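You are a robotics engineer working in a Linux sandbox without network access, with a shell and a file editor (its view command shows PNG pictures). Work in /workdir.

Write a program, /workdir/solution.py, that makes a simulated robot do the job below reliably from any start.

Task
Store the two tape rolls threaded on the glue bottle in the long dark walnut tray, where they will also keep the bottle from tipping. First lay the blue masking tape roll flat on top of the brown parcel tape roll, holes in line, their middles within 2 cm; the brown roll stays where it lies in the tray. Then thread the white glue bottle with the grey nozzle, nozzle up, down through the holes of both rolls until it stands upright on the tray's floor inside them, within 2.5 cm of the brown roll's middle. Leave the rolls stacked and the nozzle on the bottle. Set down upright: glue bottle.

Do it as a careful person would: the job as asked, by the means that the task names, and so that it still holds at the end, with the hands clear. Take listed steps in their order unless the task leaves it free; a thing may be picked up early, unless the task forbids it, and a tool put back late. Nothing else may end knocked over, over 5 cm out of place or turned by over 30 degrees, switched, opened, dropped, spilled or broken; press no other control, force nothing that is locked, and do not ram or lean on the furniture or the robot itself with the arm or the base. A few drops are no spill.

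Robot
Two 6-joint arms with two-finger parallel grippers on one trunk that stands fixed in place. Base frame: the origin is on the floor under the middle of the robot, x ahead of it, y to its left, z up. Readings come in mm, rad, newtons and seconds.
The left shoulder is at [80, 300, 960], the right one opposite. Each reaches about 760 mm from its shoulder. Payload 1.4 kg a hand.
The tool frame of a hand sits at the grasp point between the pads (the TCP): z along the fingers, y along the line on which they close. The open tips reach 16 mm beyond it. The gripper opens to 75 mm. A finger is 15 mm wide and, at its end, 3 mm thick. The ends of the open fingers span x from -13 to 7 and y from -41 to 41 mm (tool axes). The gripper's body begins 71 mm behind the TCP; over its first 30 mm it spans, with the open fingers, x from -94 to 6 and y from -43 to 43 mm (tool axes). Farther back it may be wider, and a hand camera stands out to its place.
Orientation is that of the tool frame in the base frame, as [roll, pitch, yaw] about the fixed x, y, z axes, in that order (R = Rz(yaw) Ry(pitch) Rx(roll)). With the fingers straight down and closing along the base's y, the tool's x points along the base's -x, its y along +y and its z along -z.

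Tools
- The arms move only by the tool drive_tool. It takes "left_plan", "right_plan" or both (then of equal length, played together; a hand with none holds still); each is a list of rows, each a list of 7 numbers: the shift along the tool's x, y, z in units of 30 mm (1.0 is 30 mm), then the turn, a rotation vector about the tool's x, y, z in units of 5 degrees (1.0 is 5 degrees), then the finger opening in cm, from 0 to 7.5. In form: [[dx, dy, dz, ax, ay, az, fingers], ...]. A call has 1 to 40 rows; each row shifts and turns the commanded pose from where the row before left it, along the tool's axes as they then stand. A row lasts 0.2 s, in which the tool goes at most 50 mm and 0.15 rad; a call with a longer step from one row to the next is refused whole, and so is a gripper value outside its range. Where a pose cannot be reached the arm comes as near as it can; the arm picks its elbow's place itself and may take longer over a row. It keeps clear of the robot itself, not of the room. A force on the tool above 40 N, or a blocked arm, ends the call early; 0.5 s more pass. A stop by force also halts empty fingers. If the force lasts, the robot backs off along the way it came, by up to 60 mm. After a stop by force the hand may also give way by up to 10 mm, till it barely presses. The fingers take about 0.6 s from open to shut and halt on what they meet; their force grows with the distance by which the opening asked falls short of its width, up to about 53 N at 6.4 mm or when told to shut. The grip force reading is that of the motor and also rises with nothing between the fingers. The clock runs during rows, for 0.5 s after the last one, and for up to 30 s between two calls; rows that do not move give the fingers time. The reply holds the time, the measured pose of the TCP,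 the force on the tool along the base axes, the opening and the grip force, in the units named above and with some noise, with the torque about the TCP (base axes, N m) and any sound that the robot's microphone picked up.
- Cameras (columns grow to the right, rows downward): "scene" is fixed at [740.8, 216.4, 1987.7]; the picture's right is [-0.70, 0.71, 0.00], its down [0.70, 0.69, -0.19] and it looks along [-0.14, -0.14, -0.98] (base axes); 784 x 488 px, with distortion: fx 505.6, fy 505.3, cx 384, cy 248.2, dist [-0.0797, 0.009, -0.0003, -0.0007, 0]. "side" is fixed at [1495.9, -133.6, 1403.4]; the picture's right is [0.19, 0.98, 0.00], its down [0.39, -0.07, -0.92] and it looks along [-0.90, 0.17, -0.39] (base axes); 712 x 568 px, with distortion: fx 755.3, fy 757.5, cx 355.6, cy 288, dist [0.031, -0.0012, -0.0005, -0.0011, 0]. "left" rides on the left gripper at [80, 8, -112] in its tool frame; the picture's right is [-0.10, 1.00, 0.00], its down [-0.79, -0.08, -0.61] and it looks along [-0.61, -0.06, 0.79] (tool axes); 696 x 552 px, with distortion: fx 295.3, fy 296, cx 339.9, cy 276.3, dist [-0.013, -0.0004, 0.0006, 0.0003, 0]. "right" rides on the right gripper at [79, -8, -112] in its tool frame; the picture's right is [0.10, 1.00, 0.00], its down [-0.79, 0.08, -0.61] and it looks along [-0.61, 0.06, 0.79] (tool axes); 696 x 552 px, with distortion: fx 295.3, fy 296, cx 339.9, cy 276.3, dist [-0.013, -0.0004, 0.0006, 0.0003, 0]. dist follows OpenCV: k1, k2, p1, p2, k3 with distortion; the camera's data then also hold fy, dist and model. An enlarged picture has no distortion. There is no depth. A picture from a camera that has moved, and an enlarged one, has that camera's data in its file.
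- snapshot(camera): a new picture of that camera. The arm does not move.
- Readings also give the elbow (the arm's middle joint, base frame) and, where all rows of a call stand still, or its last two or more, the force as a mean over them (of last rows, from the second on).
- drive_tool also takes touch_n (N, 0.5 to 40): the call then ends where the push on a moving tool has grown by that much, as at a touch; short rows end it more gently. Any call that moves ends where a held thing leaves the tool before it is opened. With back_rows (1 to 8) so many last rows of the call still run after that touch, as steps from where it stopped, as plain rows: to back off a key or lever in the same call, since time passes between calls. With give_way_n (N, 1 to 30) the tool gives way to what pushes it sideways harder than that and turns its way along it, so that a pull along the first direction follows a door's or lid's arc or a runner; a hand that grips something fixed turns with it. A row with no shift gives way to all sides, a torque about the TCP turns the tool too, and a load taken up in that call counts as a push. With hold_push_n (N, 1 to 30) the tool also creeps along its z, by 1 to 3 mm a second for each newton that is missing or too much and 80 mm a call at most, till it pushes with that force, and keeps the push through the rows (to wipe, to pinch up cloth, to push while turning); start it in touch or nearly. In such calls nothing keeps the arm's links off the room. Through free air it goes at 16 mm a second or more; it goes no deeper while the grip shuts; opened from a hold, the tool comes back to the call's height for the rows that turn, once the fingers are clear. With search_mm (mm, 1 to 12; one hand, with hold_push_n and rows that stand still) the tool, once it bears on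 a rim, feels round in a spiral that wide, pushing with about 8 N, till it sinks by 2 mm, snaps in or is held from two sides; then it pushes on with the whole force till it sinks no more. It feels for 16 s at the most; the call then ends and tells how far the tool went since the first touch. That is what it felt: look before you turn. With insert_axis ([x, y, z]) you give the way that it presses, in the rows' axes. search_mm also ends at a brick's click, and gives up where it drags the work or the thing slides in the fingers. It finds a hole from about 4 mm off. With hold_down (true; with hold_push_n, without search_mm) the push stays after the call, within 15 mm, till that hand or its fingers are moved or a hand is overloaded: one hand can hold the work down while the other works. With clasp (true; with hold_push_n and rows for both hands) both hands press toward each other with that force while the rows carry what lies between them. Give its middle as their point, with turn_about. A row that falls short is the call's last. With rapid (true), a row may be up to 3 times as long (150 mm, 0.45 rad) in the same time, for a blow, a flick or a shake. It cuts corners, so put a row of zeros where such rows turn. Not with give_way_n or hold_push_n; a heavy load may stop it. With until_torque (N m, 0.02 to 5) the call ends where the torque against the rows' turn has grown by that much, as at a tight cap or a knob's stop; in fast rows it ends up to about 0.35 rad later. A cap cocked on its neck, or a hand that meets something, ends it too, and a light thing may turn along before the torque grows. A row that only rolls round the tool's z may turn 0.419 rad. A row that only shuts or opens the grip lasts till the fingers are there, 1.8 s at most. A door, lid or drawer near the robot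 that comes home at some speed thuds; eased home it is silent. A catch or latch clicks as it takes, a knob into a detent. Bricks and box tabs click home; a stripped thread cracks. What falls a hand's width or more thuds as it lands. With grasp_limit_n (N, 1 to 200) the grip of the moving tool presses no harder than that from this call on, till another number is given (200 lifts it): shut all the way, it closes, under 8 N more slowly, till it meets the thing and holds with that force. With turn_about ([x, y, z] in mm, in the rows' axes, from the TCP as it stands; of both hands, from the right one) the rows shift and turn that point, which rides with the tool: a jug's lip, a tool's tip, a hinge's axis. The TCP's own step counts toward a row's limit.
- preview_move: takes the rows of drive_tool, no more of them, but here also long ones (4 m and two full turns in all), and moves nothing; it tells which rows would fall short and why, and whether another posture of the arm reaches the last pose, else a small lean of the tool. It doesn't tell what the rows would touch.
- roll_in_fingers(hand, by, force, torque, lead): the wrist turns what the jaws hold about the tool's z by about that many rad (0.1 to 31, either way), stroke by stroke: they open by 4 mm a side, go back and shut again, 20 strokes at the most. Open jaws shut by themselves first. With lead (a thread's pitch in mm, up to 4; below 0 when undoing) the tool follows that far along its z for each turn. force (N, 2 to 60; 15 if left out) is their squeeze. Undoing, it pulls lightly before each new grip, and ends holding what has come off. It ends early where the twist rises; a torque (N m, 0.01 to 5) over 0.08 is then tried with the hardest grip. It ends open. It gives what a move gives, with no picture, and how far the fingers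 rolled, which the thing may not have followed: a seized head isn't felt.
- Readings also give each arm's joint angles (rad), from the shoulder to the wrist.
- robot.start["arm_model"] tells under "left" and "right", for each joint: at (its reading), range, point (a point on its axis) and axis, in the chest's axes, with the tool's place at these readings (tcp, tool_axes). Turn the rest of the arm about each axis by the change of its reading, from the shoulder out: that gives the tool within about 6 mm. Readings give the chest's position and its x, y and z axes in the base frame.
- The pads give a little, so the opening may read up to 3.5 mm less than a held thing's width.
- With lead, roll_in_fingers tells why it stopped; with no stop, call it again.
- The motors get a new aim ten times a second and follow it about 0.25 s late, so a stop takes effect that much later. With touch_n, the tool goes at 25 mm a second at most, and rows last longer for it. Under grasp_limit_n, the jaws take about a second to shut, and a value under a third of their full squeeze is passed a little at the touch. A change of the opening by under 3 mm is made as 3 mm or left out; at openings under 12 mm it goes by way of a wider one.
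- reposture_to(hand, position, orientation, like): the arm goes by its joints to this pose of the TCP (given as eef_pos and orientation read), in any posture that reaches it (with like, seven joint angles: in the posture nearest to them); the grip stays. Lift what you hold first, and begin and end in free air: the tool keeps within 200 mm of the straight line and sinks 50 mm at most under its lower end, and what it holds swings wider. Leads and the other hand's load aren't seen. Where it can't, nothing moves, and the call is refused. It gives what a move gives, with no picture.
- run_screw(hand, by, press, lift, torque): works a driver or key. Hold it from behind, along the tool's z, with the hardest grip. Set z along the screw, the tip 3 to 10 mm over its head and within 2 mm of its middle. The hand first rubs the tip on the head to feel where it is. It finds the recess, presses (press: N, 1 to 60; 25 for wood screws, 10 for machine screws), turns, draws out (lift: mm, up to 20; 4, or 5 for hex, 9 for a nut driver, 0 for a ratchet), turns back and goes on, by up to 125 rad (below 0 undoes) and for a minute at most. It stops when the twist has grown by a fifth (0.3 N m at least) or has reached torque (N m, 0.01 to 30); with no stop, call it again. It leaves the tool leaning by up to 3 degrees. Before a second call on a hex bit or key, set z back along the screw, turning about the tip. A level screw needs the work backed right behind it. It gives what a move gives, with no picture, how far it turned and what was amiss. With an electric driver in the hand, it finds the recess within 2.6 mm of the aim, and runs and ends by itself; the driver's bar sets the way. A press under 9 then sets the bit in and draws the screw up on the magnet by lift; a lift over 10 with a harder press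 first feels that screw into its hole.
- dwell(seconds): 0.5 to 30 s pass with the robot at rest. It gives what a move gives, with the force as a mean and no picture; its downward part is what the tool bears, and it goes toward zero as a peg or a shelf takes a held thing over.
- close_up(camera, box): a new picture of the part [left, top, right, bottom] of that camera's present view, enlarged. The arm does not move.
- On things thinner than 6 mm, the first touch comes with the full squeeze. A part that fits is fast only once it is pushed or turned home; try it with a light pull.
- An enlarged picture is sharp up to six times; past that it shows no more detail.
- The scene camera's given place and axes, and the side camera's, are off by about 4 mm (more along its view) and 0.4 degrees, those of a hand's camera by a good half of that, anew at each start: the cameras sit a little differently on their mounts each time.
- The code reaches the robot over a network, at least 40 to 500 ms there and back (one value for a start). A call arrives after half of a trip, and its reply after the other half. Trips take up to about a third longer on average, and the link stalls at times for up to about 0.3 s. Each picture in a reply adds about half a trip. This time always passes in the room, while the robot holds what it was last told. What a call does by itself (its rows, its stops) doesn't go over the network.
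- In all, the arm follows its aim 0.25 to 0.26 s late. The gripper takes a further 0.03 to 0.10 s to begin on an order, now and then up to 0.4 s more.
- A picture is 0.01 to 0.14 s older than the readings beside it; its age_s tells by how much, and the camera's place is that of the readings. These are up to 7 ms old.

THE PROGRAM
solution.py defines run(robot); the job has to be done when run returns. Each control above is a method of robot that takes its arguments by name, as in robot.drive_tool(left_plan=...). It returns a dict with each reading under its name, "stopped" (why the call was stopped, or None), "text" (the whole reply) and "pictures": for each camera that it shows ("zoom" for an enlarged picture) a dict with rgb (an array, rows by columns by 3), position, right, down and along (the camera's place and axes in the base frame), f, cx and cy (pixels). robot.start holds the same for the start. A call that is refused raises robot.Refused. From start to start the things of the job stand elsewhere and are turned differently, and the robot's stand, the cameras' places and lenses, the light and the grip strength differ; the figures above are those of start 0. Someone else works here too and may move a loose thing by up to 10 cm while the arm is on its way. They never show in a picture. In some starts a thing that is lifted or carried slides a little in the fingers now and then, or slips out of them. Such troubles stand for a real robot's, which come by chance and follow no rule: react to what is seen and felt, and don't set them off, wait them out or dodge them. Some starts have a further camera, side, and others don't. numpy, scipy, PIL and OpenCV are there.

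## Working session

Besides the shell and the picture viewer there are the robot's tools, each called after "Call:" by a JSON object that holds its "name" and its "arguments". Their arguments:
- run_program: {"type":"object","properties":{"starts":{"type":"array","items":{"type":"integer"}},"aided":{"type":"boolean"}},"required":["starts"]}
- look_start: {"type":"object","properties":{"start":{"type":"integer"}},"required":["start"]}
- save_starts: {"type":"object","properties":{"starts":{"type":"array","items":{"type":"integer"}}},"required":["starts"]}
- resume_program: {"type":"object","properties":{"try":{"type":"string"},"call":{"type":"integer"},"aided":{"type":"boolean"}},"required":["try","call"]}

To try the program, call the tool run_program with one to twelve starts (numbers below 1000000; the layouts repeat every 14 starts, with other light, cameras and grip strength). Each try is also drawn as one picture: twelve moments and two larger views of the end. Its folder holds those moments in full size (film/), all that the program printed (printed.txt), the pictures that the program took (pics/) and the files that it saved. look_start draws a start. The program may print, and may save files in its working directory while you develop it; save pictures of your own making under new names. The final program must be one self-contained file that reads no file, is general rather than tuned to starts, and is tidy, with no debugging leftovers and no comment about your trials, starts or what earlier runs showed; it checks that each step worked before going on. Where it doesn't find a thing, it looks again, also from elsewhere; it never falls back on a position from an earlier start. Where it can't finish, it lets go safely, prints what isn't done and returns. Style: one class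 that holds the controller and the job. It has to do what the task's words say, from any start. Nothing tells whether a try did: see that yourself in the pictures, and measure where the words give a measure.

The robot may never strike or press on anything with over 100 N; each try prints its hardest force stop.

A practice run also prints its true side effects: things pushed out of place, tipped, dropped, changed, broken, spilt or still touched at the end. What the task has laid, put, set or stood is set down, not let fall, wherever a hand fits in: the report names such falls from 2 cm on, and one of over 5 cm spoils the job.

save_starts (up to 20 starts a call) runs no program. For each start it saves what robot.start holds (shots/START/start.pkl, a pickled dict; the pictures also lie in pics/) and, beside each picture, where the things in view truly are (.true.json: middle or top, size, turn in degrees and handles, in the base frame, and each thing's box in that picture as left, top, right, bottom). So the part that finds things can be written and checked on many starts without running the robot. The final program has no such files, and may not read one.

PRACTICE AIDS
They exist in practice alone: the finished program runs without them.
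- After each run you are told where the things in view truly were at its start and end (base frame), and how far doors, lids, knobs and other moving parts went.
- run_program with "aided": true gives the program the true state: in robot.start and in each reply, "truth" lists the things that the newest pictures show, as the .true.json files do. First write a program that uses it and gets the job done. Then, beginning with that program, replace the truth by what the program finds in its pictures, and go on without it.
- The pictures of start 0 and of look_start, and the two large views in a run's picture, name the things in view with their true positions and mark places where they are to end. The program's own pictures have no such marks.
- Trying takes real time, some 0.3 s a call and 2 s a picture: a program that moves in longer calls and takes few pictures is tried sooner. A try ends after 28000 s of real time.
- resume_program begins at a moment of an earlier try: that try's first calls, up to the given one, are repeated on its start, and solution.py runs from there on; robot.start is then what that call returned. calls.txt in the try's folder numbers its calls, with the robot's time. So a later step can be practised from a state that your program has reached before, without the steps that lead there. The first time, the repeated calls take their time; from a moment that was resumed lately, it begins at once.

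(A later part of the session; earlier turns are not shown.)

```bash
cd /workdir && sed -n 1,420p solution.py
```

```text
"""Stacks the blue tape roll on the brown one in the tray and threads the glue bottle through both.

Things are found by laying their outlines on the edges in a picture. The overhead camera tells where they
are; the same outlines in a hand's camera tell how far that hand truly lies from its readings.
Lengths are in mm, poses are 4 x 4 matrices in the base frame, and a thing's origin is the middle of its foot.
"""
import itertools

import cv2
import numpy as np
from scipy.spatial import ConvexHull
from scipy.spatial.transform import Rotation

UP = np.array([0.0, 0.0, 1.0])
BENCH = 860.0
FLOOR = BENCH + 6.0

# A round thing's profile runs from the foot up: (radius, height, whether a line shows there).
# Its faces are rings (radius, height, tone) whose tone counts by the weights (blue, bright, red).
# A fit holds from the score "sure" on where a thing is expected, from "held" in the hand, from "found" elsewhere.
# The hand approaches by stages (back, up, leans). It sets down by stages (up, greatest lean), in place or aside.
BLUE = dict(name="blue roll", hole=38.0, radius=56.0, height=25.0, weight=1.0, centre=12.5,
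            profile=[(56, 0, 1), (56, 25, 1), (41, 25, 1), (38, 25, 1)],
            faces=[(50, 13, (0.5, 0, 0)), (18, 25, (-0.4, 0, 0))], sure=0.5, held=0.62, found=0.55,
            opening=44.0, width=18.5, release=38.0, slides=[(3, tip) for tip in (-30, -15, 0, 15, 30)], wobble=12,
            approach=[(22, 90, (0, 8, 16)), (0, 36, (0, 4, 8)), (0, 0, (0,))],
            descent=[(32, 20), (10, 15), (-5, 14)], aside=[(35, 35), (10, 35), (-5, 35)])
BROWN = dict(name="brown roll", hole=37.0, radius=55.0, height=48.0,
             profile=[(54.3, 0, 1), (54.3, 48, 1), (37.5, 48, 1)], faces=[(46, 48, (-0.5, 0, 0))],
             sure=0.45, found=0.6)
BOTTLE = dict(name="glue bottle", hole=-1.0, radius=27.0, height=176.0, weight=2.8, centre=65.0,
              profile=[(23.5, 0.3, 1), (27, 3.5, 0), (27, 25.7, 1), (27, 95.3, 1), (27, 111, 0), (22, 125.5, 0),
                       (12.5, 133.5, 0), (12.5, 135, 0), (14.5, 135, 1), (14.5, 151, 1), (6.8, 151.8, 1),
                       (6.5, 156, 0), (2.1, 176, 1)],
              faces=[(21, 126, (-0.5, 0.15, 0))], sure=0.35, held=0.33, found=0.52,
              opening=68.0, width=51.5, release=73.0, slides=[(sink, 0) for sink in range(0, 80, 12)], wobble=6,
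              approach=[(160, 60, (0, -10, -20)), (70, 35, (0, -8)), (0, 20, (0, 3)), (0, 0, (0,))],
              descent=[(109, 12), (84, 8), (45, 5), (14, 4), (-5, 3)], aside=[(40, 12), (14, 8), (-5, 8)])
# The tray's walls as spans in x, y and z.
TRAY = dict(name="tray", tone=(0, 0, 2.5), sure=0.45,
            walls=[((-245, 245), (84.5, 100), (0, 70)), ((-245, -229.5), (-84.5, 84.5), (0, 70)),
                   ((229.5, 245), (-84.5, 84.5), (0, 70)), ((-245, 245), (-100, -84.5), (0, 97))])

ROUNDS = 14         # picks, at the most
AWKWARD = 2.0       # the cost from which a pose is too near to something, or too far for the arm
ELBOW_ROOM = 440.0  # how far to the side a hand goes, where the room is not known
BLURS = dict(sharp=0.8, soft=2.0, hazy=4.0)
HANDS = ("left", "right")
JOINTS = [0, 1, 3, 4, 5, 6]
FRICTION = np.array([4, 13, 9, 7, 5, 5]) * 1e-3             # rad by which a joint stops short of its aim
STIFFNESS = np.array([80, 80, 80, 12, 12, 12]) * 1e3        # N mm / rad
JOINT_DOUBT = np.radians([0.6, 0.6, 0.6, 2.5, 2.5, 2.5])    # how far the joints may lie from their readings
SHIFT_DOUBT = np.array([11.0, 11.0, 7.0])                   # and the arm from where the overhead camera has it
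FULL_DOUBT = np.diag(np.r_[JOINT_DOUBT, SHIFT_DOUBT, np.zeros(6)] ** 2)


# ---------------------------------------------------------------- geometry

def unit(v):
    return v / np.linalg.norm(v, axis=-1, keepdims=True)


def grid(*axes):
    return np.array(list(itertools.product(*axes)), float)


def ring(radius, height, count=24):
    a = np.arange(count) * 2 * np.pi / count
    return np.c_[radius * np.cos(a), radius * np.sin(a), np.full(count, height)]


def turn(rotvec):
    return Rotation.from_rotvec(rotvec).as_matrix()


def pose(position, rotation=np.eye(3)):
    result = np.zeros(np.broadcast_shapes(np.shape(position)[:-1], rotation.shape[:-2]) + (4, 4))
    result[..., :3, :3], result[..., :3, 3], result[..., 3, 3] = rotation, position, 1.0
    return result


def standing(foot, axis=UP):
    """The pose of a round thing from its foot and its axis."""
    pivot = np.cross(UP, axis)
    return pose(foot, turn(pivot * np.arccos(np.clip(axis[2], -1, 1)) / (np.linalg.norm(pivot) + 1e-12)))


def pointing(heading, tilt):
    """The rotation of a tool that points along a heading, tilted up from straight down (degrees)."""
    return Rotation.from_euler("ZY", [heading, 180 - tilt], degrees=True).as_matrix()


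def placed(frame, points):
    shift = frame[:, None, :3, 3] if frame.ndim > 2 else frame[:3, 3]
    return points @ np.swapaxes(frame[..., :3, :3], -1, -2) + shift


def middle_of(shape, frame):
    return placed(frame, shape["height"] / 2 * UP)


def shifted(frame, shift):
    return pose(shift) @ frame


def nudged(frame, twist):
    """A pose shifted, and turned about its own origin, in base axes."""
    return pose(frame[:3, 3] + twist[..., :3], turn(twist[..., 3:]) @ frame[:3, :3])


def difference(a, b):
    """The twist that nudges pose b to pose a."""
    spin = Rotation.from_matrix(a[..., :3, :3] @ np.swapaxes(b[..., :3, :3], -1, -2)).as_rotvec()
    return np.concatenate([a[..., :3, 3] - b[..., :3, 3], spin], -1)


def apart(a, b):
    """The level distance between two poses."""
    return np.linalg.norm(a[:2, 3] - b[:2, 3])


def lean_of(frame):
    return np.degrees(np.arccos(np.clip(frame[2, 2], -1, 1)))


def spread_of(shift, rise=0.05, lean=0.02, yaw=0.02):
    """The covariance of a twist from its deviations in mm and degrees."""
    return np.diag(np.r_[shift, shift, rise, np.radians([lean, lean, yaw])] ** 2)


def holding(grasp, frame, headings, lean=0.0, offset=0.0):
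    """Tool poses that hold a thing at a pose, by the fingers' headings about its axis (degrees).

    The grasp is the thing's pose in the tool; a lean tips the thing back toward the wrist.
    """
    axis = grasp[:3, 2]
    ahead = unit(UP - axis[2] * axis)
    level = np.array([ahead, np.cross(axis, ahead), axis])
    angles = np.stack(np.broadcast_arrays(headings, -np.asarray(lean)), -1)
    spins = pose(np.zeros(3), Rotation.from_euler("ZY", angles, degrees=True).as_matrix())
    return standing(frame[:3, 3], frame[:3, 2]) @ spins @ pose(offset - level @ grasp[:3, 3], level)


def grasps_of(shape):
    """The ways to hold a thing, and a cost for each: how little the pads cover, and how low the camera hangs."""
    if shape is BLUE:
        options = grid((10, 25, 35, 40, 44, 46, 48, 50, 52, 60), (-47, 47), (17, 20))
        tools = [pose([0, wall, height], pointing(0, tilt)) for tilt, wall, height in options]
        return np.linalg.inv(tools), 0.04 * (options[:, 2] - 17)
    options = grid((55, 62, 68, 72, 76, 80), (0, 10, 22), (94, 100, 106))
    tools = [pose(height * UP + depth * pointing(0, tilt)[:, 2], pointing(0, tilt)) for tilt, depth, height in options]
    tilts, _, heights = options.T
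    return np.linalg.inv(tools), 0.012 * (heights - 94) + 0.3 * np.exp((tilts - 80) / 4 + (106 - heights) / 10)


def hand_parts(opening, lens):
    """Corners of the convex parts of a hand in its tool frame, fingers first and camera last."""
    plate = np.array([(7, 0, 16), (-8, 0, 16), (-62, 0, -38), (-92, 0, -48), (-92, 0, -71), (10, 0, -71),
                      (7, 3.5, 16), (-8, 3.5, 16), (10, 22, -60), (10, 22, -71), (-92, 12, -52), (-92, 12, -71)])
    camera = placed(lens, grid((-12, 12), (-12, 12), (-26, -2)))
    return [(plate + [0, opening / 2, 0]) * [1, -1, 1],
            plate + [0, opening / 2, 0],
            grid((-94, 6), (-46, 46), (-90, -68)),
            np.vstack([ring(30, z, 8) for z in (-197, -90)]) - [44, 0, 0],
            np.vstack([ring(30, x, 8)[:, ::-1] for x in (-140, -70)]) - [0, 0, 167],
            grid((-15, 80), camera[:, 1].mean() + np.array([-6, 6]), (-128, -116)),
            camera]


def skin(parts):
    """Points along the edges of convex parts."""
    points = []
    for corners in parts:
        edges = {tuple(sorted(pair)) for face in ConvexHull(corners).simplices
                 for pair in itertools.combinations(face, 2)}
        points += [np.linspace(corners[a], corners[b], 6) for a, b in sorted(edges)]
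    points = np.vstack(points)
    return points[np.unique(np.round(points / 7), axis=0, return_index=True)[1]]


def distance_to(shape, frame, points):
    """The distance of points from a thing, below zero inside it."""
    local = placed(np.linalg.inv(frame), points)
    if shape is TRAY:
        beyond = [np.abs(local - np.mean(spans, 1)) - np.ptp(spans, axis=1) / 2 for spans in shape["walls"]]
    else:
        radius, height = np.hypot(local[..., 0], local[..., 1]), local[..., 2]
        beyond = [np.stack([np.maximum(radius - shape["radius"], shape["hole"] - radius),
                            np.maximum(-height, height - shape["height"])], -1)]
    return np.min([np.linalg.norm(np.maximum(b, 0), axis=-1) + np.minimum(b.max(-1), 0) for b in beyond], 0)


# ---------------------------------------------------------------- arms

def arm_model(start, hand):
    given = start["arm_model"][hand]
    chest = pose(start["chest position"], np.array(start["chest axes"]).T)
    at, limits, points, axes = (np.array(given[key], float)[JOINTS] for key in ("at", "range", "point", "axis"))
    links = np.diff(points[1:4], axis=0)
    limits[2, 0] = at[2] - np.arccos(unit(links[0]) @ unit(links[1])) + 0.08    # the elbow stays on its bent side
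    tool = pose(given["tcp"], Rotation.from_matrix(np.array(given["tool_axes"]).T).as_matrix())
    return dict(at=at, limits=limits, points=placed(chest, points), axes=unit(axes) @ chest[:3, :3].T,
                tool=chest @ tool, reach=np.linalg.norm(links, axis=1).sum())


def chain(model, q):
    """The tool's pose, its Jacobian and the joints' places at joint angles."""
    rotation, shift = np.broadcast_to(np.eye(3), q.shape[:-1] + (3, 3)), 0.0
    points, axes = [], []
    for point, axis, angle in zip(model["points"], model["axes"], (q - model["at"]).T):
        points.append(rotation @ point + shift)
        axes.append(rotation @ axis)
        rotation = rotation @ turn(np.multiply.outer(angle, axis))
        shift = points[-1] - rotation @ point
    tool = pose(shift, rotation) @ model["tool"]
    points, axes = np.stack(points, -2), np.stack(axes, -2)
    columns = np.concatenate([np.cross(axes, tool[..., None, :3, 3] - points), axes], -1)
    return tool, np.swapaxes(columns, -1, -2), points


def solve(model, tools, q):
    """Joint angles for tool poses, from a first guess, and by how much they miss."""
    scale = np.array([1, 1, 1, 200, 200, 200])
    q = np.broadcast_to(q, tools.shape[:-2] + (6,))
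    for _ in range(30):
        reached, jacobian, _ = chain(model, q)
        miss = difference(tools, reached) * scale
        if np.abs(miss).max() < 0.02:
            break
        rows = np.swapaxes(jacobian, -1, -2) * scale
        step = np.linalg.solve(rows @ np.swapaxes(rows, -1, -2) + 30 * np.eye(6), rows @ miss[..., None])[..., 0]
        q = np.clip(q + step / np.maximum(1, np.abs(step).max(-1, keepdims=True) / 0.4), *model["limits"].T)
    return q, np.linalg.norm(miss, axis=-1)


# ---------------------------------------------------------------- outlines

def in_sight(points, eye, parts):
    """Whether the sight lines to the points pass all the convex parts."""
    free = np.ones(len(points), bool)
    end = 1 - 1.5 / np.linalg.norm(points - eye, axis=1)
    for corners in parts:
        faces = ConvexHull(corners).equations
        rate = (points - eye) @ faces[:, :3].T + 1e-9
        crossing = -(faces[:, :3] @ eye + faces[:, 3]) / rate
        enter, leave = np.where(rate < 0, crossing, 0).max(1), np.where(rate > 0, crossing, 1).min(1)
        free &= np.maximum(enter, 0) >= np.minimum(leave, end)
    return free


def hidden_by(shape, points, eye):
    """Whether a thing hides the points from the eye, all in its own frame."""
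    if shape is TRAY:
        return ~in_sight(points, eye, [grid(*spans) for spans in shape["walls"]])
    r, z, _ = np.array(shape["profile"], float).T
    way = points[:, None] + unit(eye - points)[:, None] * np.geomspace(2, 220, 48)[:, None]
    radius = np.hypot(way[..., 0], way[..., 1])
    wall = np.interp(way[..., 2], z + 1e-3 * np.arange(len(z)), r, left=0, right=0)
    return ((radius < wall - 0.4) & (radius > shape["hole"] + 0.6)).any(1)


def round_lines(shape, eye, spacing):
    r, z, marked = np.array(shape["profile"], float).T
    far, bearing = np.hypot(eye[0], eye[1]), np.arctan2(eye[1], eye[0])
    dr, dz = np.diff(r), np.diff(z)
    for i in range(len(r)):
        out = ring(1, 0, max(8, int(2 * np.pi * r[i] / spacing)))
        if not marked[i]:
            facing = [dz[k] * (out @ eye - r[i]) > dr[k] * (eye[2] - z[i]) for k in (i - 1, i)]
            out = out[facing[0] != facing[1]]
        yield r[i] * out + z[i] * UP, np.cross(UP, out)
    for i in np.flatnonzero(dz > 1.5):
        grazing = (r[i] + dr[i] / dz[i] * (eye[2] - z[i])) / max(far, 1e-6)
        if abs(grazing) < 1:
            count = int(np.ceil(np.hypot(dr[i], dz[i] * far / np.linalg.norm(eye)) / spacing))
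            share = (np.arange(count)[:, None] + 0.5) / count
            for a in bearing + np.arccos(grazing) * np.array([-1, 1]):
                out = np.array([np.cos(a), np.sin(a), 0])
                along = dr[i] * out + dz[i] * UP
                yield r[i] * out + z[i] * UP + share * along, np.tile(unit(along), (count, 1))


def tray_lines(walls, spacing):
    for spans in walls:
        axes, long = list(spans), int(np.ptp(spans[1]) > np.ptp(spans[0]))
        axes[long] = np.arange(spans[long][0] + 10, spans[long][1] - 10, 3 * spacing)
        points = grid(*axes)
        inner = np.abs(points[:, 1 - long]) == np.abs(spans[1 - long]).min()
        points[inner, 2] = np.maximum(points[inner, 2], FLOOR - BENCH)
        yield points, np.tile(np.eye(3)[long], (len(points), 1))


def outline(pic, shape, frame, spacing):
    """Points and tangents, in a thing's frame, of the lines that it turns to a camera."""
    eye = placed(np.linalg.inv(frame), pic["pose"][:3, 3])
    lines = tray_lines(shape["walls"], spacing) if shape is TRAY else round_lines(shape, eye, spacing)
    points, tangents = map(np.vstack, zip(*lines))
    free = ~hidden_by(shape, points, eye)
    return points[free], tangents[free]


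def faces_of(shape):
    """Sets of points of a thing, each with the tone that tells it."""
    if shape is TRAY:
        cores = [[(low + 3, high - 3) for low, high in spans] for spans in shape["walls"]]
        return [(np.vstack([points for points, _ in tray_lines(cores, 15.0)]), shape["tone"])]
    return [(ring(radius, height), tone) for radius, height, tone in shape["faces"]]


# ---------------------------------------------------------------- pictures

def camera_pose(pic):
    return pose(pic["position"], np.array([pic["right"], pic["down"], pic["along"]]).T)


def project(pic, points):
    """Pixels of base-frame points."""
    seen = placed(np.linalg.inv(pic["pose"]), points)
    x, y = np.moveaxis(seen[..., :2] / np.maximum(seen[..., 2:], 1.0), -1, 0)
    k1, k2, p1, p2, _ = pic.get("dist", np.zeros(5))
    r2 = np.minimum(x * x + y * y, 3.0)
    gain = 1 + k1 * r2 + k2 * r2 * r2
    u = x * gain + 2 * p1 * x * y + p2 * (r2 + 2 * x * x)
    v = y * gain + 2 * p2 * x * y + p1 * (r2 + 2 * y * y)
    return np.stack([pic["cx"] + pic["f"] * u, pic["cy"] + pic.get("fy", pic["f"]) * v], -1)


def sample(image, pixels):
    """Values of a float image at a 2-d array of pixels; zero outside it."""
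    pixels = pixels.astype(np.float32)
    return cv2.remap(image, pixels[..., 0], pixels[..., 1], cv2.INTER_LINEAR)


def prepared(pic, correction=np.eye(4), parts=(), things=()):
    """A picture with its camera's pose, what may block its view, its tones and its edges (as double angles)."""
    rgb = pic["rgb"].astype(np.float32)
    image = cv2.GaussianBlur(np.log(rgb + 20), (0, 0), 0.8)
    gx, gy = cv2.Scharr(image, -1, 1, 0) / 32, cv2.Scharr(image, -1, 0, 1) / 32
    edges = np.dstack([(gx * gx - gy * gy).sum(2), 2 * (gx * gy).sum(2)])
    directions = edges / ((gx * gx + gy * gy).sum(2) + 0.03 ** 2)[..., None]
    blue, warm, bright = rgb[..., 2], rgb[..., :2].mean(2), image.mean(2)
    red = image[..., 0] - image[..., 1]
    tones = np.dstack([np.clip(((blue - warm) / (blue + warm + 15) - 0.1) / 0.2, 0, 1), bright - np.median(bright),
                       np.clip((red - np.median(red)) / 0.25, 0, 1)])
    return dict(pic, pose=correction @ camera_pose(pic), parts=parts, things=things, edges=edges, tones=tones,
                **{field: cv2.GaussianBlur(directions, (0, 0), blur) for field, blur in BLURS.items()})


def visible(pic, shape, points):
    """Whether points of a thing lie in a picture with nothing known in front of them."""
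    eye, pixels = pic["pose"][:3, 3], project(pic, points)
    free = ((pixels > 3) & (pixels < np.array(pic["rgb"].shape[1::-1]) - 4)).all(1)
    free &= in_sight(points, eye, pic["parts"])
    for other, frame in pic["things"]:
        if other is not shape:
            inverse = np.linalg.inv(frame)
            free &= ~hidden_by(other, placed(inverse, points), placed(inverse, eye))
    return free


def visible_outline(pic, shape, frame, spacing):
    """The part of an outline that shows in a picture, or None if that is too little to go by."""
    points, tangents = outline(pic, shape, frame, spacing)
    free = visible(pic, shape, placed(frame, points))
    return (points[free], tangents[free]) if free.mean() > (0.08 if shape is TRAY else 0.25) else None


def edge_normals(pic, frame, points, tangents):
    """Pixels of lines, their normals there, and these as double angles."""
    pixels = project(pic, placed(frame, points))
    v, u = unit(project(pic, placed(frame, points + 0.3 * tangents)) - pixels + 1e-9).T
    return pixels, np.c_[u, -v], np.c_[u * u - v * v, -2 * u * v]


def agreement(pic, field, frames, points, wanted):
    """For each pose, the mean product of a field of the picture at a thing's points with what is wanted there."""
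    return np.concatenate([(sample(pic[field], project(pic, placed(part, points))) * wanted).sum(-1).mean(-1)
                           for part in np.array_split(frames, len(frames) // 2000 + 1)])


def refine(pic, shape, guess, spread, twist):
    """Draws a thing's outline onto the picture's edges. Returns score, twist from the guess and its information."""
    prior = np.linalg.inv(spread)
    for reach in (6, 4, 4, 3, 2, 2):
        frame = nudged(guess, twist)
        lines = visible_outline(pic, shape, frame, 3.0)
        if lines is None:
            return 0.0, twist, np.zeros((6, 6))
        pixels, normal, wanted = edge_normals(pic, frame, *lines)
        offsets = np.arange(-reach, reach + 0.01, 0.25)
        across = sample(pic["edges"], pixels[:, None] + offsets[:, None] * normal[:, None])
        strength = np.sqrt(np.maximum((across * wanted[:, None]).sum(-1), 0))
        peaks = (strength >= np.roll(strength, 1, 1)) & (strength > np.roll(strength, -1, 1))
        peaks[:, [0, -1]] = False
        merit = peaks * strength / (strength + 0.06) * np.exp(-(offsets / reach) ** 2)
        weight, gap = merit.max(1), offsets[merit.argmax(1)]
        slope = 1e4 * ((project(pic, placed(nudged(frame, 1e-4 * np.eye(6)), lines[0])) - pixels) * normal).sum(2).T
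        change = np.zeros(6)
        for _ in range(5):
            trust = 0.25 * weight / (1 + ((gap - slope @ change) / (0.3 * reach)) ** 2) ** 2
            information = slope.T @ (slope * trust[:, None])
            change = np.linalg.solve(information + prior, slope.T @ (trust * gap) - prior @ twist)
        twist = twist + change
    return agreement(pic, "sharp", nudged(guess, twist[None]), lines[0], wanted)[0], twist, information


def locate(pic, shape, guess, spread):
    """Finds a thing near a guessed pose. Returns score, twist from the guess and its information."""
    random, root, prior = np.random.default_rng(0), np.linalg.cholesky(spread).T, np.linalg.inv(spread)
    twists = np.zeros((1, 6))
    for field, scale in (("hazy", 1.3), ("soft", 0.4), ("soft", 0.15)):
        frame = nudged(guess, twists[0])
        lines = visible_outline(pic, shape, frame, 6.0)
        if lines is None:
            return 0.0, twists[0], np.zeros((6, 6))
        draws = random.normal(size=(2500, 6)) * random.random((2500, 1)) ** 0.3
        twists = random.choice(twists, 2500) + scale * draws @ root
        scores = agreement(pic, field, nudged(guess, twists), lines[0], edge_normals(pic, frame, *lines)[2])
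        twists = twists[np.argsort(0.001 * (twists @ prior * twists).sum(1) - scores)[:40]]
    fits = [refine(pic, shape, guess, spread, twist) for twist in (np.zeros(6), twists[0], twists[5])]
```

View /workdir/runs/021_start54/film.png

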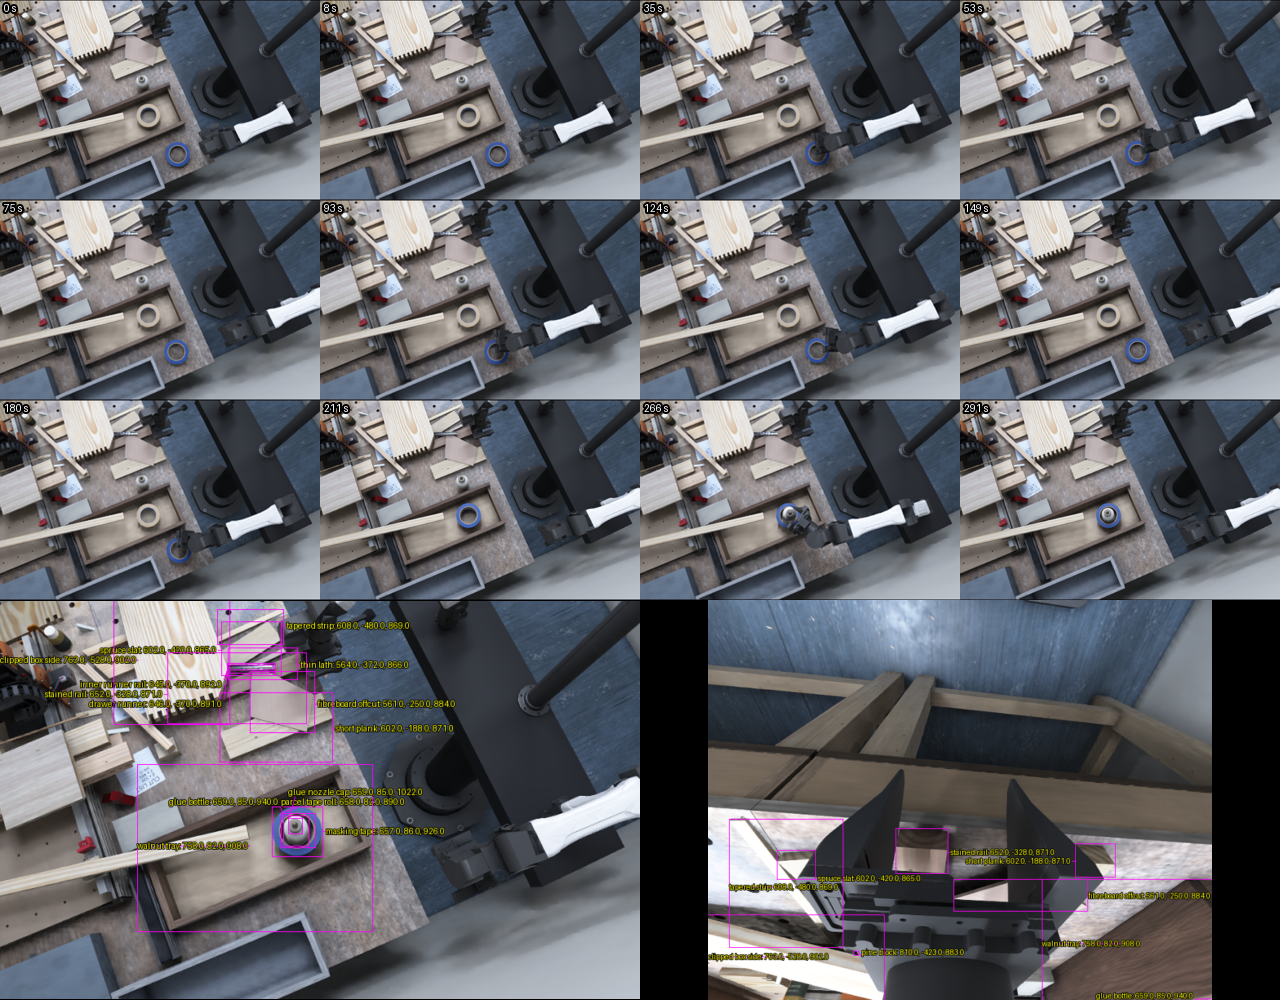

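```bash
cd /workdir && sed -n 420,800p solution.py
```

```text
    fits = [refine(pic, shape, guess, spread, twist) for twist in (np.zeros(6), twists[0], twists[5])]
    return max(fits, key=lambda fit: fit[0] - 0.002 * fit[1] @ prior @ fit[1])


def best_fit(pic, shape, guesses):
    """Score and pose of the best of some guesses, each a pose, a spread and a handicap."""
    best = (0.0, None)
    for guess, spread, handicap in guesses:
        score, twist, _ = locate(pic, shape, guess, spread)
        if score - handicap > best[0] and has_tone(pic, shape, nudged(guess, twist)):
            best = (score - handicap, nudged(guess, twist))
        if best[0] > 0.8:
            break
    return best


def has_tone(pic, shape, frame):
    """Whether a thing, as far as it shows, is blue if and only if it should be."""
    face = placed(frame, faces_of(shape)[0][0])
    blue = sample(pic["tones"], project(pic, face)[None])[0, visible(pic, shape, face), 0]
    return (blue.sum() > 0.3 * max(len(blue), 8)) == (shape is BLUE)


def restings(shape, frame, eye, level, shift):
    """Guesses at how a thing rests along the sight line through a pose: flat on a level, or propped up."""
    def at(rise, axis):
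        sight, half = middle_of(shape, frame) - eye, shape["height"] / 2
        return standing(eye + sight * (level + half + rise - eye[2]) / sight[2] - half * axis, axis)

    yield at(0, UP), spread_of(shift), 0.0
    if shape is not BROWN:
        yield at(15, UP), spread_of(shift + 3, 15, 6), 0.12
    if shape is BLUE:
        for axis in unit(ring(0.55, 1, 6)):
            yield at(35, axis), spread_of(shift + 5, 15, 12), 0.12


def slides(shape, tool, frame):
    """Guesses at how a held thing may have slid: turned about the pads, and sunk along its axis."""
    def pivoted(guess, along, sideways, tip):
        axes = np.array([np.cross(tool[:3, 1], guess[:3, 2]), tool[:3, 1], guess[:3, 2]])
        effect = np.kron(np.eye(2), axes.T)
        effect[:3, 3:] = np.cross(axes, guess[:3, 3] - tool[:3, 3]).T
        return effect @ np.diag(np.r_[along, sideways, along, np.radians([tip / 2, tip, tip])] ** 2) @ effect.T

    yield frame, pivoted(frame, 3, 2, 3), 0.0
    for sink, tip in shape["slides"]:
        tipped = tool @ pose(np.zeros(3), turn([0, np.radians(tip), 0])) @ np.linalg.inv(tool) @ frame
        guess = shifted(tipped, -sink * tipped[:3, 2])
        yield guess, pivoted(guess, 5, 2.5, shape["wobble"]), 0.03


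def sweep(pic, shape, frames, shifts):
    """Slides a thing about from each of some poses. Returns the best pose from each, the likeliest first."""
    found = []
    for frame in frames:
        lines = outline(pic, shape, frame, 6.0)
        trials = frame @ pose(shifts) if shape is TRAY else shifted(frame, shifts)
        scores = agreement(pic, "sharp", trials, lines[0], edge_normals(pic, frame, *lines)[2])
        scores += sum(agreement(pic, "tones", trials, *face) for face in faces_of(shape))
        found.append((scores.max(), trials[scores.argmax()]))
    return sorted(found, key=lambda entry: -entry[0])



def candidates(pic, shape):
    """The few places on the whole bench that look most like a thing."""
    steps, level, frames = np.arange(-50, 50, 2.5), FLOOR if shape is BROWN else BENCH, []
    cells = pose(grid(range(450, 901, 100), range(-550, 551, 100), [level]))
    for _, frame in sweep(pic, shape, cells, grid(steps, steps, [0])):
        if all(apart(frame, other) > 45 for other in frames):
            frames.append(frame)
    return frames[:4]


# ---------------------------------------------------------------- the job

class TapeStorer:
    """Controller and job. A step that goes wrong raises RuntimeError; the hand backs out and the job looks again."""

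    def __init__(self, robot):
        self.robot, self.reply = robot, dict(robot.start)
        self.troubles = (RuntimeError, ValueError, robot.Refused)
        self.model = {hand: arm_model(robot.start, hand) for hand in HANDS}
        self.lens = {hand: np.linalg.inv(self.reading(hand)) @ camera_pose(robot.start["pictures"][hand])
                     for hand in HANDS}
        self.aim = {hand: self.joints(hand) for hand in HANDS}      # commanded joint angles
        self.trim = {hand: np.zeros(6) for hand in HANDS}
        self.opening = {hand: 74.0 for hand in HANDS}
        self.adrift = set()                                         # hands whose last call was cut short
        # A hand's error is six joint offsets and a shift; its doubt also covers the twist of the thing it is after.
        self.error = {hand: np.zeros(9) for hand in HANDS}
        self.doubt = {hand: FULL_DOUBT.copy() for hand in HANDS}
        self.learnt_at = dict(self.aim)
        self.where, self.seen_by, self.spots = {}, {}, {}           # by name: pose, camera, places on the bench
        self.tall_wall_votes = 0.0
        self.hand = self.shape = None                               # the hand at work and the thing it is after
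        self.grasp = self.grip = None                               # the held thing's pose in the tool, and the gap
        self.trail = []                                             # the way back out of a tight place
        self.stacked = self.threaded = False

    # ---- readings

    def call(self, tool, **arguments):
        reply = getattr(self.robot, tool)(**arguments)
        self.reply.update(reply)
        return reply

    def reading(self, hand):
        rotation = Rotation.from_euler("xyz", self.reply[hand + "_orientation"]).as_matrix()
        return pose(self.reply[hand + "_eef_pos"], rotation)

    def joints(self, hand):
        return solve(self.model[hand], self.reading(hand), np.array(self.reply[hand + "_joint angles"])[JOINTS])[0]

    def gap(self, hand):
        return self.reply[hand + "_finger_gap"]

    def tools_at(self, hand, q):
        return shifted(chain(self.model[hand], q + self.error[hand][:6])[0], self.error[hand][6:])

    def tool(self, hand):
        """Where a hand truly is, as far as known."""
        return self.tools_at(hand, self.joints(hand))

    def joints_for(self, hand, tools):
        """The readings at which a hand truly has these poses, and by how much they miss."""
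        q, miss = solve(self.model[hand], shifted(tools, -self.error[hand][6:]), self.model[hand]["at"])
        return q - self.error[hand][:6], miss

    def place_of(self, shape):
        if shape is self.shape and self.grasp is not None:
            return self.tool(self.hand) @ self.grasp
        return self.where[shape["name"]]

    def things(self):
        return [(shape, self.place_of(shape)) for shape in (TRAY, BROWN, BLUE, BOTTLE) if shape["name"] in self.where]

    def level_under(self, shape, frame):
        """The height of what would bear a thing at a place."""
        if shape is BROWN:
            return FLOOR
        if shape is BLUE and apart(frame, self.place_of(BROWN)) < 50:
            return FLOOR + BROWN["height"]
        inside = np.abs(placed(np.linalg.inv(self.place_of(TRAY)), frame[:3, 3])[:2]) < (240, 92)
        return FLOOR if inside.all() else BENCH

    def clearance(self, shape):
        """How high a thing's lowest point is above what would bear it."""
        frame = self.place_of(shape)
        return frame[2, 3] - shape["radius"] * np.linalg.norm(frame[:2, 2]) - self.level_under(shape, frame)

    def is_flat(self, shape):
        return lean_of(self.place_of(shape)) < 3 and abs(self.clearance(shape)) < 5

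    # ---- moving

    def drive(self, hand, aims, pace):
        """Moves the command through joint angles, in rows of at most pace mm."""
        model, path = self.model[hand], [self.aim[hand]]
        for aim in aims:
            tools = chain(model, np.linspace(path[-1], aim, 9))[0]
            steps = np.linalg.norm(difference(tools[1:], tools[:-1]).reshape(8, 2, 3), axis=2) / [pace, 0.1]
            path += list(np.linspace(path[-1], aim, int(8 * steps.max()) + 2)[1:])
        for first in range(0, len(path) - 1, 40):
            part = np.array(path[first:first + 41])
            tools = chain(model, part)[0]
            steps = difference(np.linalg.inv(tools[:-1]) @ tools[1:], np.eye(4))
            rows = np.c_[steps[:, :3] / 30, np.degrees(steps[:, 3:]) / 5, np.full(len(steps), self.opening[hand] / 10)]
            reply = self.call("drive_tool", **{hand + "_plan": rows.tolist()})
            self.aim[hand] = part[-1]
            if reply["stopped"] or "out of reach" in reply["text"]:
                self.aim[hand] = self.joints(hand)
                self.adrift.add(hand)
                raise RuntimeError(reply["stopped"] or f"the {hand} arm fell short")
            self.check_grip()

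    def check_grip(self):
        if self.grasp is not None and abs(self.gap(self.hand) - self.grip) > 4.5:
            raise RuntimeError(f"the {self.shape['name']} has slipped")

    def aim_for(self, hand, goal, before, press):
        """The command that brings soft, sticky joints to a goal, with the load held up or pressed down."""
        jacobian = chain(self.model[hand], goal)[1]
        lift = -press * jacobian[2]
        if self.grasp is not None and not press:
            lever = self.tools_at(hand, goal)[:3, :3] @ placed(self.grasp, self.shape["centre"] * UP)
            lift = self.shape["weight"] * (jacobian[2] + np.cross(jacobian[3:].T, lever)[:, 2])
        aim = goal + lift / STIFFNESS + FRICTION * np.clip((goal - before) / 0.003, -1, 1) + self.trim[hand]
        return np.clip(aim, *self.model[hand]["limits"].T)

    def move(self, hand, tools, pace=25.0, corrections=0, press=0.0):
        """Takes a hand through true poses, then corrects it at the last one. Returns how far it is from there."""
        goals, misses = self.joints_for(hand, np.array(tools))
        if misses.max() > 6:
            raise RuntimeError(f"the {hand} arm cannot reach there")
        for left in range(corrections, -1, -1):
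            befores = [self.joints(hand), *goals[:-1]]
            self.drive(hand, [self.aim_for(hand, *pair, press) for pair in zip(goals, befores)], pace)
            goals = goals[-1:]
            off = difference(self.tool(hand), self.tools_at(hand, goals[0]))
            distance = np.linalg.norm(off[:3])
            if not left or distance < 1.6 and np.linalg.norm(off[3:]) < 0.012:
                break
            if distance > 18:
                raise RuntimeError(f"something is in the {hand} hand's way")
            self.trim[hand] += np.clip(0.35 * (goals[0] - self.joints(hand)), -0.008, 0.008)
        return off[:3]

    def fingers(self, hand, opening):
        self.opening[hand] = opening
        self.call("drive_tool", **{hand + "_plan": [[0, 0, 0, 0, 0, 0, opening / 10]] * 4})

    def regain(self, hand):
        """After a call that was cut short, sets the command to a known pose again."""
        if hand in self.adrift:
            self.adrift.discard(hand)
            q = self.joints(hand)
            aim = self.aim_for(hand, q, q, 0.0)
            tool = chain(self.model[hand], aim)[0]
            self.call("reposture_to", hand=hand, position=tool[:3, 3].tolist(), like=self.reply[hand + "_joint angles"],
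                      orientation=Rotation.from_matrix(tool[:3, :3]).as_euler("xyz").tolist())
            self.aim[hand] = aim

    # ---- choosing poses

    def crowding(self, hand, tools, opening, ignored=None, grasp=None):
        """A cost for each tool pose that is about 1 where the hand, or what it holds, touches something."""
        parts = hand_parts(opening, self.lens[hand])
        groups = [(skin(parts[:2]), 12, 12), (skin(parts[2:]), -8, 0)]      # points, leeway to the bench, to a roll
        if grasp is not None:
            heights = np.linspace(0, ignored["height"], 6)
            groups.append((placed(grasp, np.vstack([ring(ignored["radius"], z) for z in heights])), 0, 0))
        cost = 0.0
        for points, to_bench, to_roll in groups:
            points = placed(tools, points)
            gaps = [points[..., 2].min(-1) - BENCH + to_bench, ELBOW_ROOM - np.abs(points[..., 1]).max(-1)]
            gaps += [distance_to(shape, frame, points).min(-1) + to_roll * shape["name"].endswith("roll")
                     for shape, frame in self.things() if shape is not ignored]
            cost += np.exp(-np.maximum(gaps, -20) / 7).sum(0)
        return cost

    def strain(self, hand, q):
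        """A cost for each set of readings that is about 1 at full stretch or at a joint's limit."""
        model = self.model[hand]
        places = chain(model, q)[2]
        slack = model["reach"] - np.linalg.norm(places[:, 3] - places[:, 1], axis=1)
        margin = np.delete(np.minimum(q - model["limits"][:, 0], model["limits"][:, 1] - q), 2, axis=1).min(1)
        return np.exp(-slack / 6) + np.exp(-np.maximum(margin, -0.1) / 0.05)

    def cost(self, hand, tools, opening, ignored):
        model, cost = self.model[hand], np.full(len(tools), 99.0)
        wrists = placed(tools, np.array([[-44.0, 0, -200]]))[:, 0]
        near = np.flatnonzero((np.linalg.norm(wrists - model["points"][1], axis=1) < model["reach"] + 100)
                              & (wrists[:, 2] > BENCH + 60))
        if len(near):
            q, miss = self.joints_for(hand, tools[near])
            near, q = near[miss < 1], q[miss < 1]
        if len(near):
            cost[near] = self.strain(hand, q) + self.crowding(hand, tools[near], opening, ignored)
        return cost

    def askew(self, hand, frame, headings):
        """A cost for each heading: a hand comes in from its own side by preference, where least is unknown."""
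        way = frame[:2, 3] - self.model[hand]["points"][1, :2]
        return 0.2 * (((headings - np.degrees(np.arctan2(way[1], way[0])) + 180) % 360 - 180) / 60) ** 2

    def eased(self, hand, tool, backs, leans, ignored):
        """The pose itself or, where the arm has it easier so, one drawn back or tipped by some of these amounts."""
        options = grid(backs, leans)
        back = unit((self.model[hand]["points"][1] - tool[:3, 3]) * [1, 1, 0])
        tools = nudged(tool, np.c_[options[:, :1] * back, -np.radians(options[:, 1:]) * tool[:3, 1]])
        costs = self.cost(hand, tools, self.width(hand), ignored) + np.abs(options) @ [0.004, 0.015]
        return tools[costs.argmin()]

    def width(self, hand):
        return self.opening[hand] or self.gap(hand)

    def travel(self, hand, routes, corrections=0):
        """Takes the clearest of some routes, the earlier ones by preference."""
        ignored, plans = None if self.grasp is None else self.shape, []
        for index, route in enumerate(routes):
            goals, misses = self.joints_for(hand, np.array(route))
            stations = [self.joints(hand), *goals]
            tools = self.tools_at(hand, np.vstack([np.linspace(a, b, 16) for a, b in zip(stations, stations[1:])]))
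            crowding = self.crowding(hand, tools, self.width(hand), ignored, self.grasp)
            steps = np.linalg.norm(np.diff(tools[:, :3, 3], axis=0), axis=1)
            if misses.max() < 3 and crowding.max() < crowding[[0, -1]].max() + 1:
                plans.append((crowding.max() + crowding[1:] @ steps / 60 + 0.05 * index, index))
        if not plans:
            raise RuntimeError(f"the {hand} hand has no clear way")
        if self.grasp is not None:
            self.call("dwell", seconds=0.5)                         # a fresh reading of the grip
            self.check_grip()
        self.move(hand, routes[min(plans)[1]], corrections=corrections)

    def go(self, hand, goal):
        """Takes an empty hand to a pose, over what is in between."""
        start = self.tool(hand)
        middle = nudged(start, difference(goal, start) / 2)
        routes = [[self.eased(hand, shifted(tool, max(0, height - tool[2, 3]) * UP), (0, 40), (0, 15, 30), None)
                   for tool in (start, middle)] + [goal] for height in BENCH + np.array([120, 160, 210])]
        self.travel(hand, routes)

    def park(self, hand, inward=0.0):
        shoulder = self.model[hand]["points"][1]
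        side = np.sign(shoulder[1])
        self.trim[hand] = np.zeros(6)
        self.go(hand, pose([shoulder[0] + 260 - inward / 2, shoulder[1] - side * inward, BENCH + 90],
                           pointing(-side * inward / 5, 15)))

    # ---- looking

    def view(self, camera, around=None):
        """A new picture; that of a fixed camera is enlarged about a point if one is given."""
        if around is None or camera in HANDS:
            pic = self.call("snapshot", camera=camera)["pictures"][camera]
        else:
            whole = self.robot.start["pictures"][camera]
            size = np.array(whole["rgb"].shape[1::-1])
            half = size * min(0.5, 150 * whole["f"] / np.linalg.norm(around - whole["position"]) / size[1])
            middle = np.clip(project(dict(whole, pose=camera_pose(whole)), around), half, size - half)
            pic = self.call("close_up", camera=camera, box=[*(middle - half).tolist(), *(middle + half).tolist()])
            pic = pic["pictures"]["zoom"]
        parts, cube = [], grid(*[(-30, 30)] * 3)
        for hand in HANDS:
            own = hand_parts(self.gap(hand), self.lens[hand])
            parts += [placed(self.tool(hand), corners) for corners in (own[:5] if hand == camera else own)]
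            places = chain(self.model[hand], self.joints(hand))[2]
            parts.append(np.vstack([cube + places[2], cube + places[3]]))
        correction = self.tool(camera) @ np.linalg.inv(self.reading(camera)) if camera in HANDS else np.eye(4)
        return prepared(dict(pic, camera=camera), correction, parts, self.things())

    def learn(self, pic, shape, noise=None, slacks=(0,)):
        """Updates the working hand's error from where a thing shows; either it or the camera rides on the hand.

        Without a noise of its own, the thing is the one that the hand is after, and its pose is updated too.
        Each slack is a try with that much of the first doubt back. Returns whether the thing was made out.
        """
        hand, frame = self.hand, self.place_of(shape)
        q, sign = self.joints(hand), 1 if shape is self.shape and self.grasp is not None else -1
        drift = (0.08 * JOINT_DOUBT) ** 2 + (0.7 * JOINT_DOUBT * (q - self.learnt_at[hand])) ** 2
        effect = np.c_[chain(self.model[hand], q + self.error[hand][:6])[1], np.eye(6, 3)]
        effect[:3] += np.cross(effect[3:].T, frame[:3, 3] - self.tool(hand)[:3, 3]).T
        effect = np.c_[sign * effect, np.eye(6) * (noise is None)]
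        for slack in slacks:
            doubt = self.doubt[hand] + np.diag(np.r_[drift, np.full(3, 0.5), np.zeros(6)]) + slack * FULL_DOUBT
            spread = effect @ doubt @ effect.T + (0 if noise is None else noise)
            score, twist, information = locate(pic, shape, frame, spread)
            if score >= shape["sure"] + 0.1 * slack:
                gain = doubt @ effect.T @ np.linalg.inv(spread)
                self.error[hand], self.learnt_at[hand] = self.error[hand] + (gain @ twist)[:9], q
                self.doubt[hand] = doubt - gain @ (spread - np.linalg.inv(np.linalg.inv(spread) + information)) @ gain.T
                if noise is None:
                    self.where[shape["name"]] = nudged(frame, (gain @ twist)[9:])
                return True
        return False

    def has_moved(self, shape):
        """Whether the overhead camera has a view of a thing's place, and the thing is not there."""
        frame = self.place_of(shape)
        pic = self.view("scene", middle_of(shape, frame))
        if self.seen_by[shape["name"]] != "scene" or visible_outline(pic, shape, frame, 6.0) is None:
            return False
        score, found = best_fit(pic, shape, [(frame, spread_of(3), 0.0)])
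        return score < shape["sure"] - 0.1 or apart(found, frame) > 6

    def overviews(self):
        """Pictures to search in, one after the other, with the hands moved out of the way or into place."""
        yield self.view("scene")
        for inward in (130.0, 0.0):
            for hand in HANDS:
                self.park(hand, inward)
            yield self.view("scene")
        if "side" in self.robot.start["pictures"]:
            yield self.view("side")
        for hand in HANDS:
            shoulder = self.model[hand]["points"][1]
            self.go(hand, pose([shoulder[0] + 370, shoulder[1] * 0.85, BENCH + 290], pointing(0, 40)))
            pic = self.view(hand)
            self.park(hand)
```

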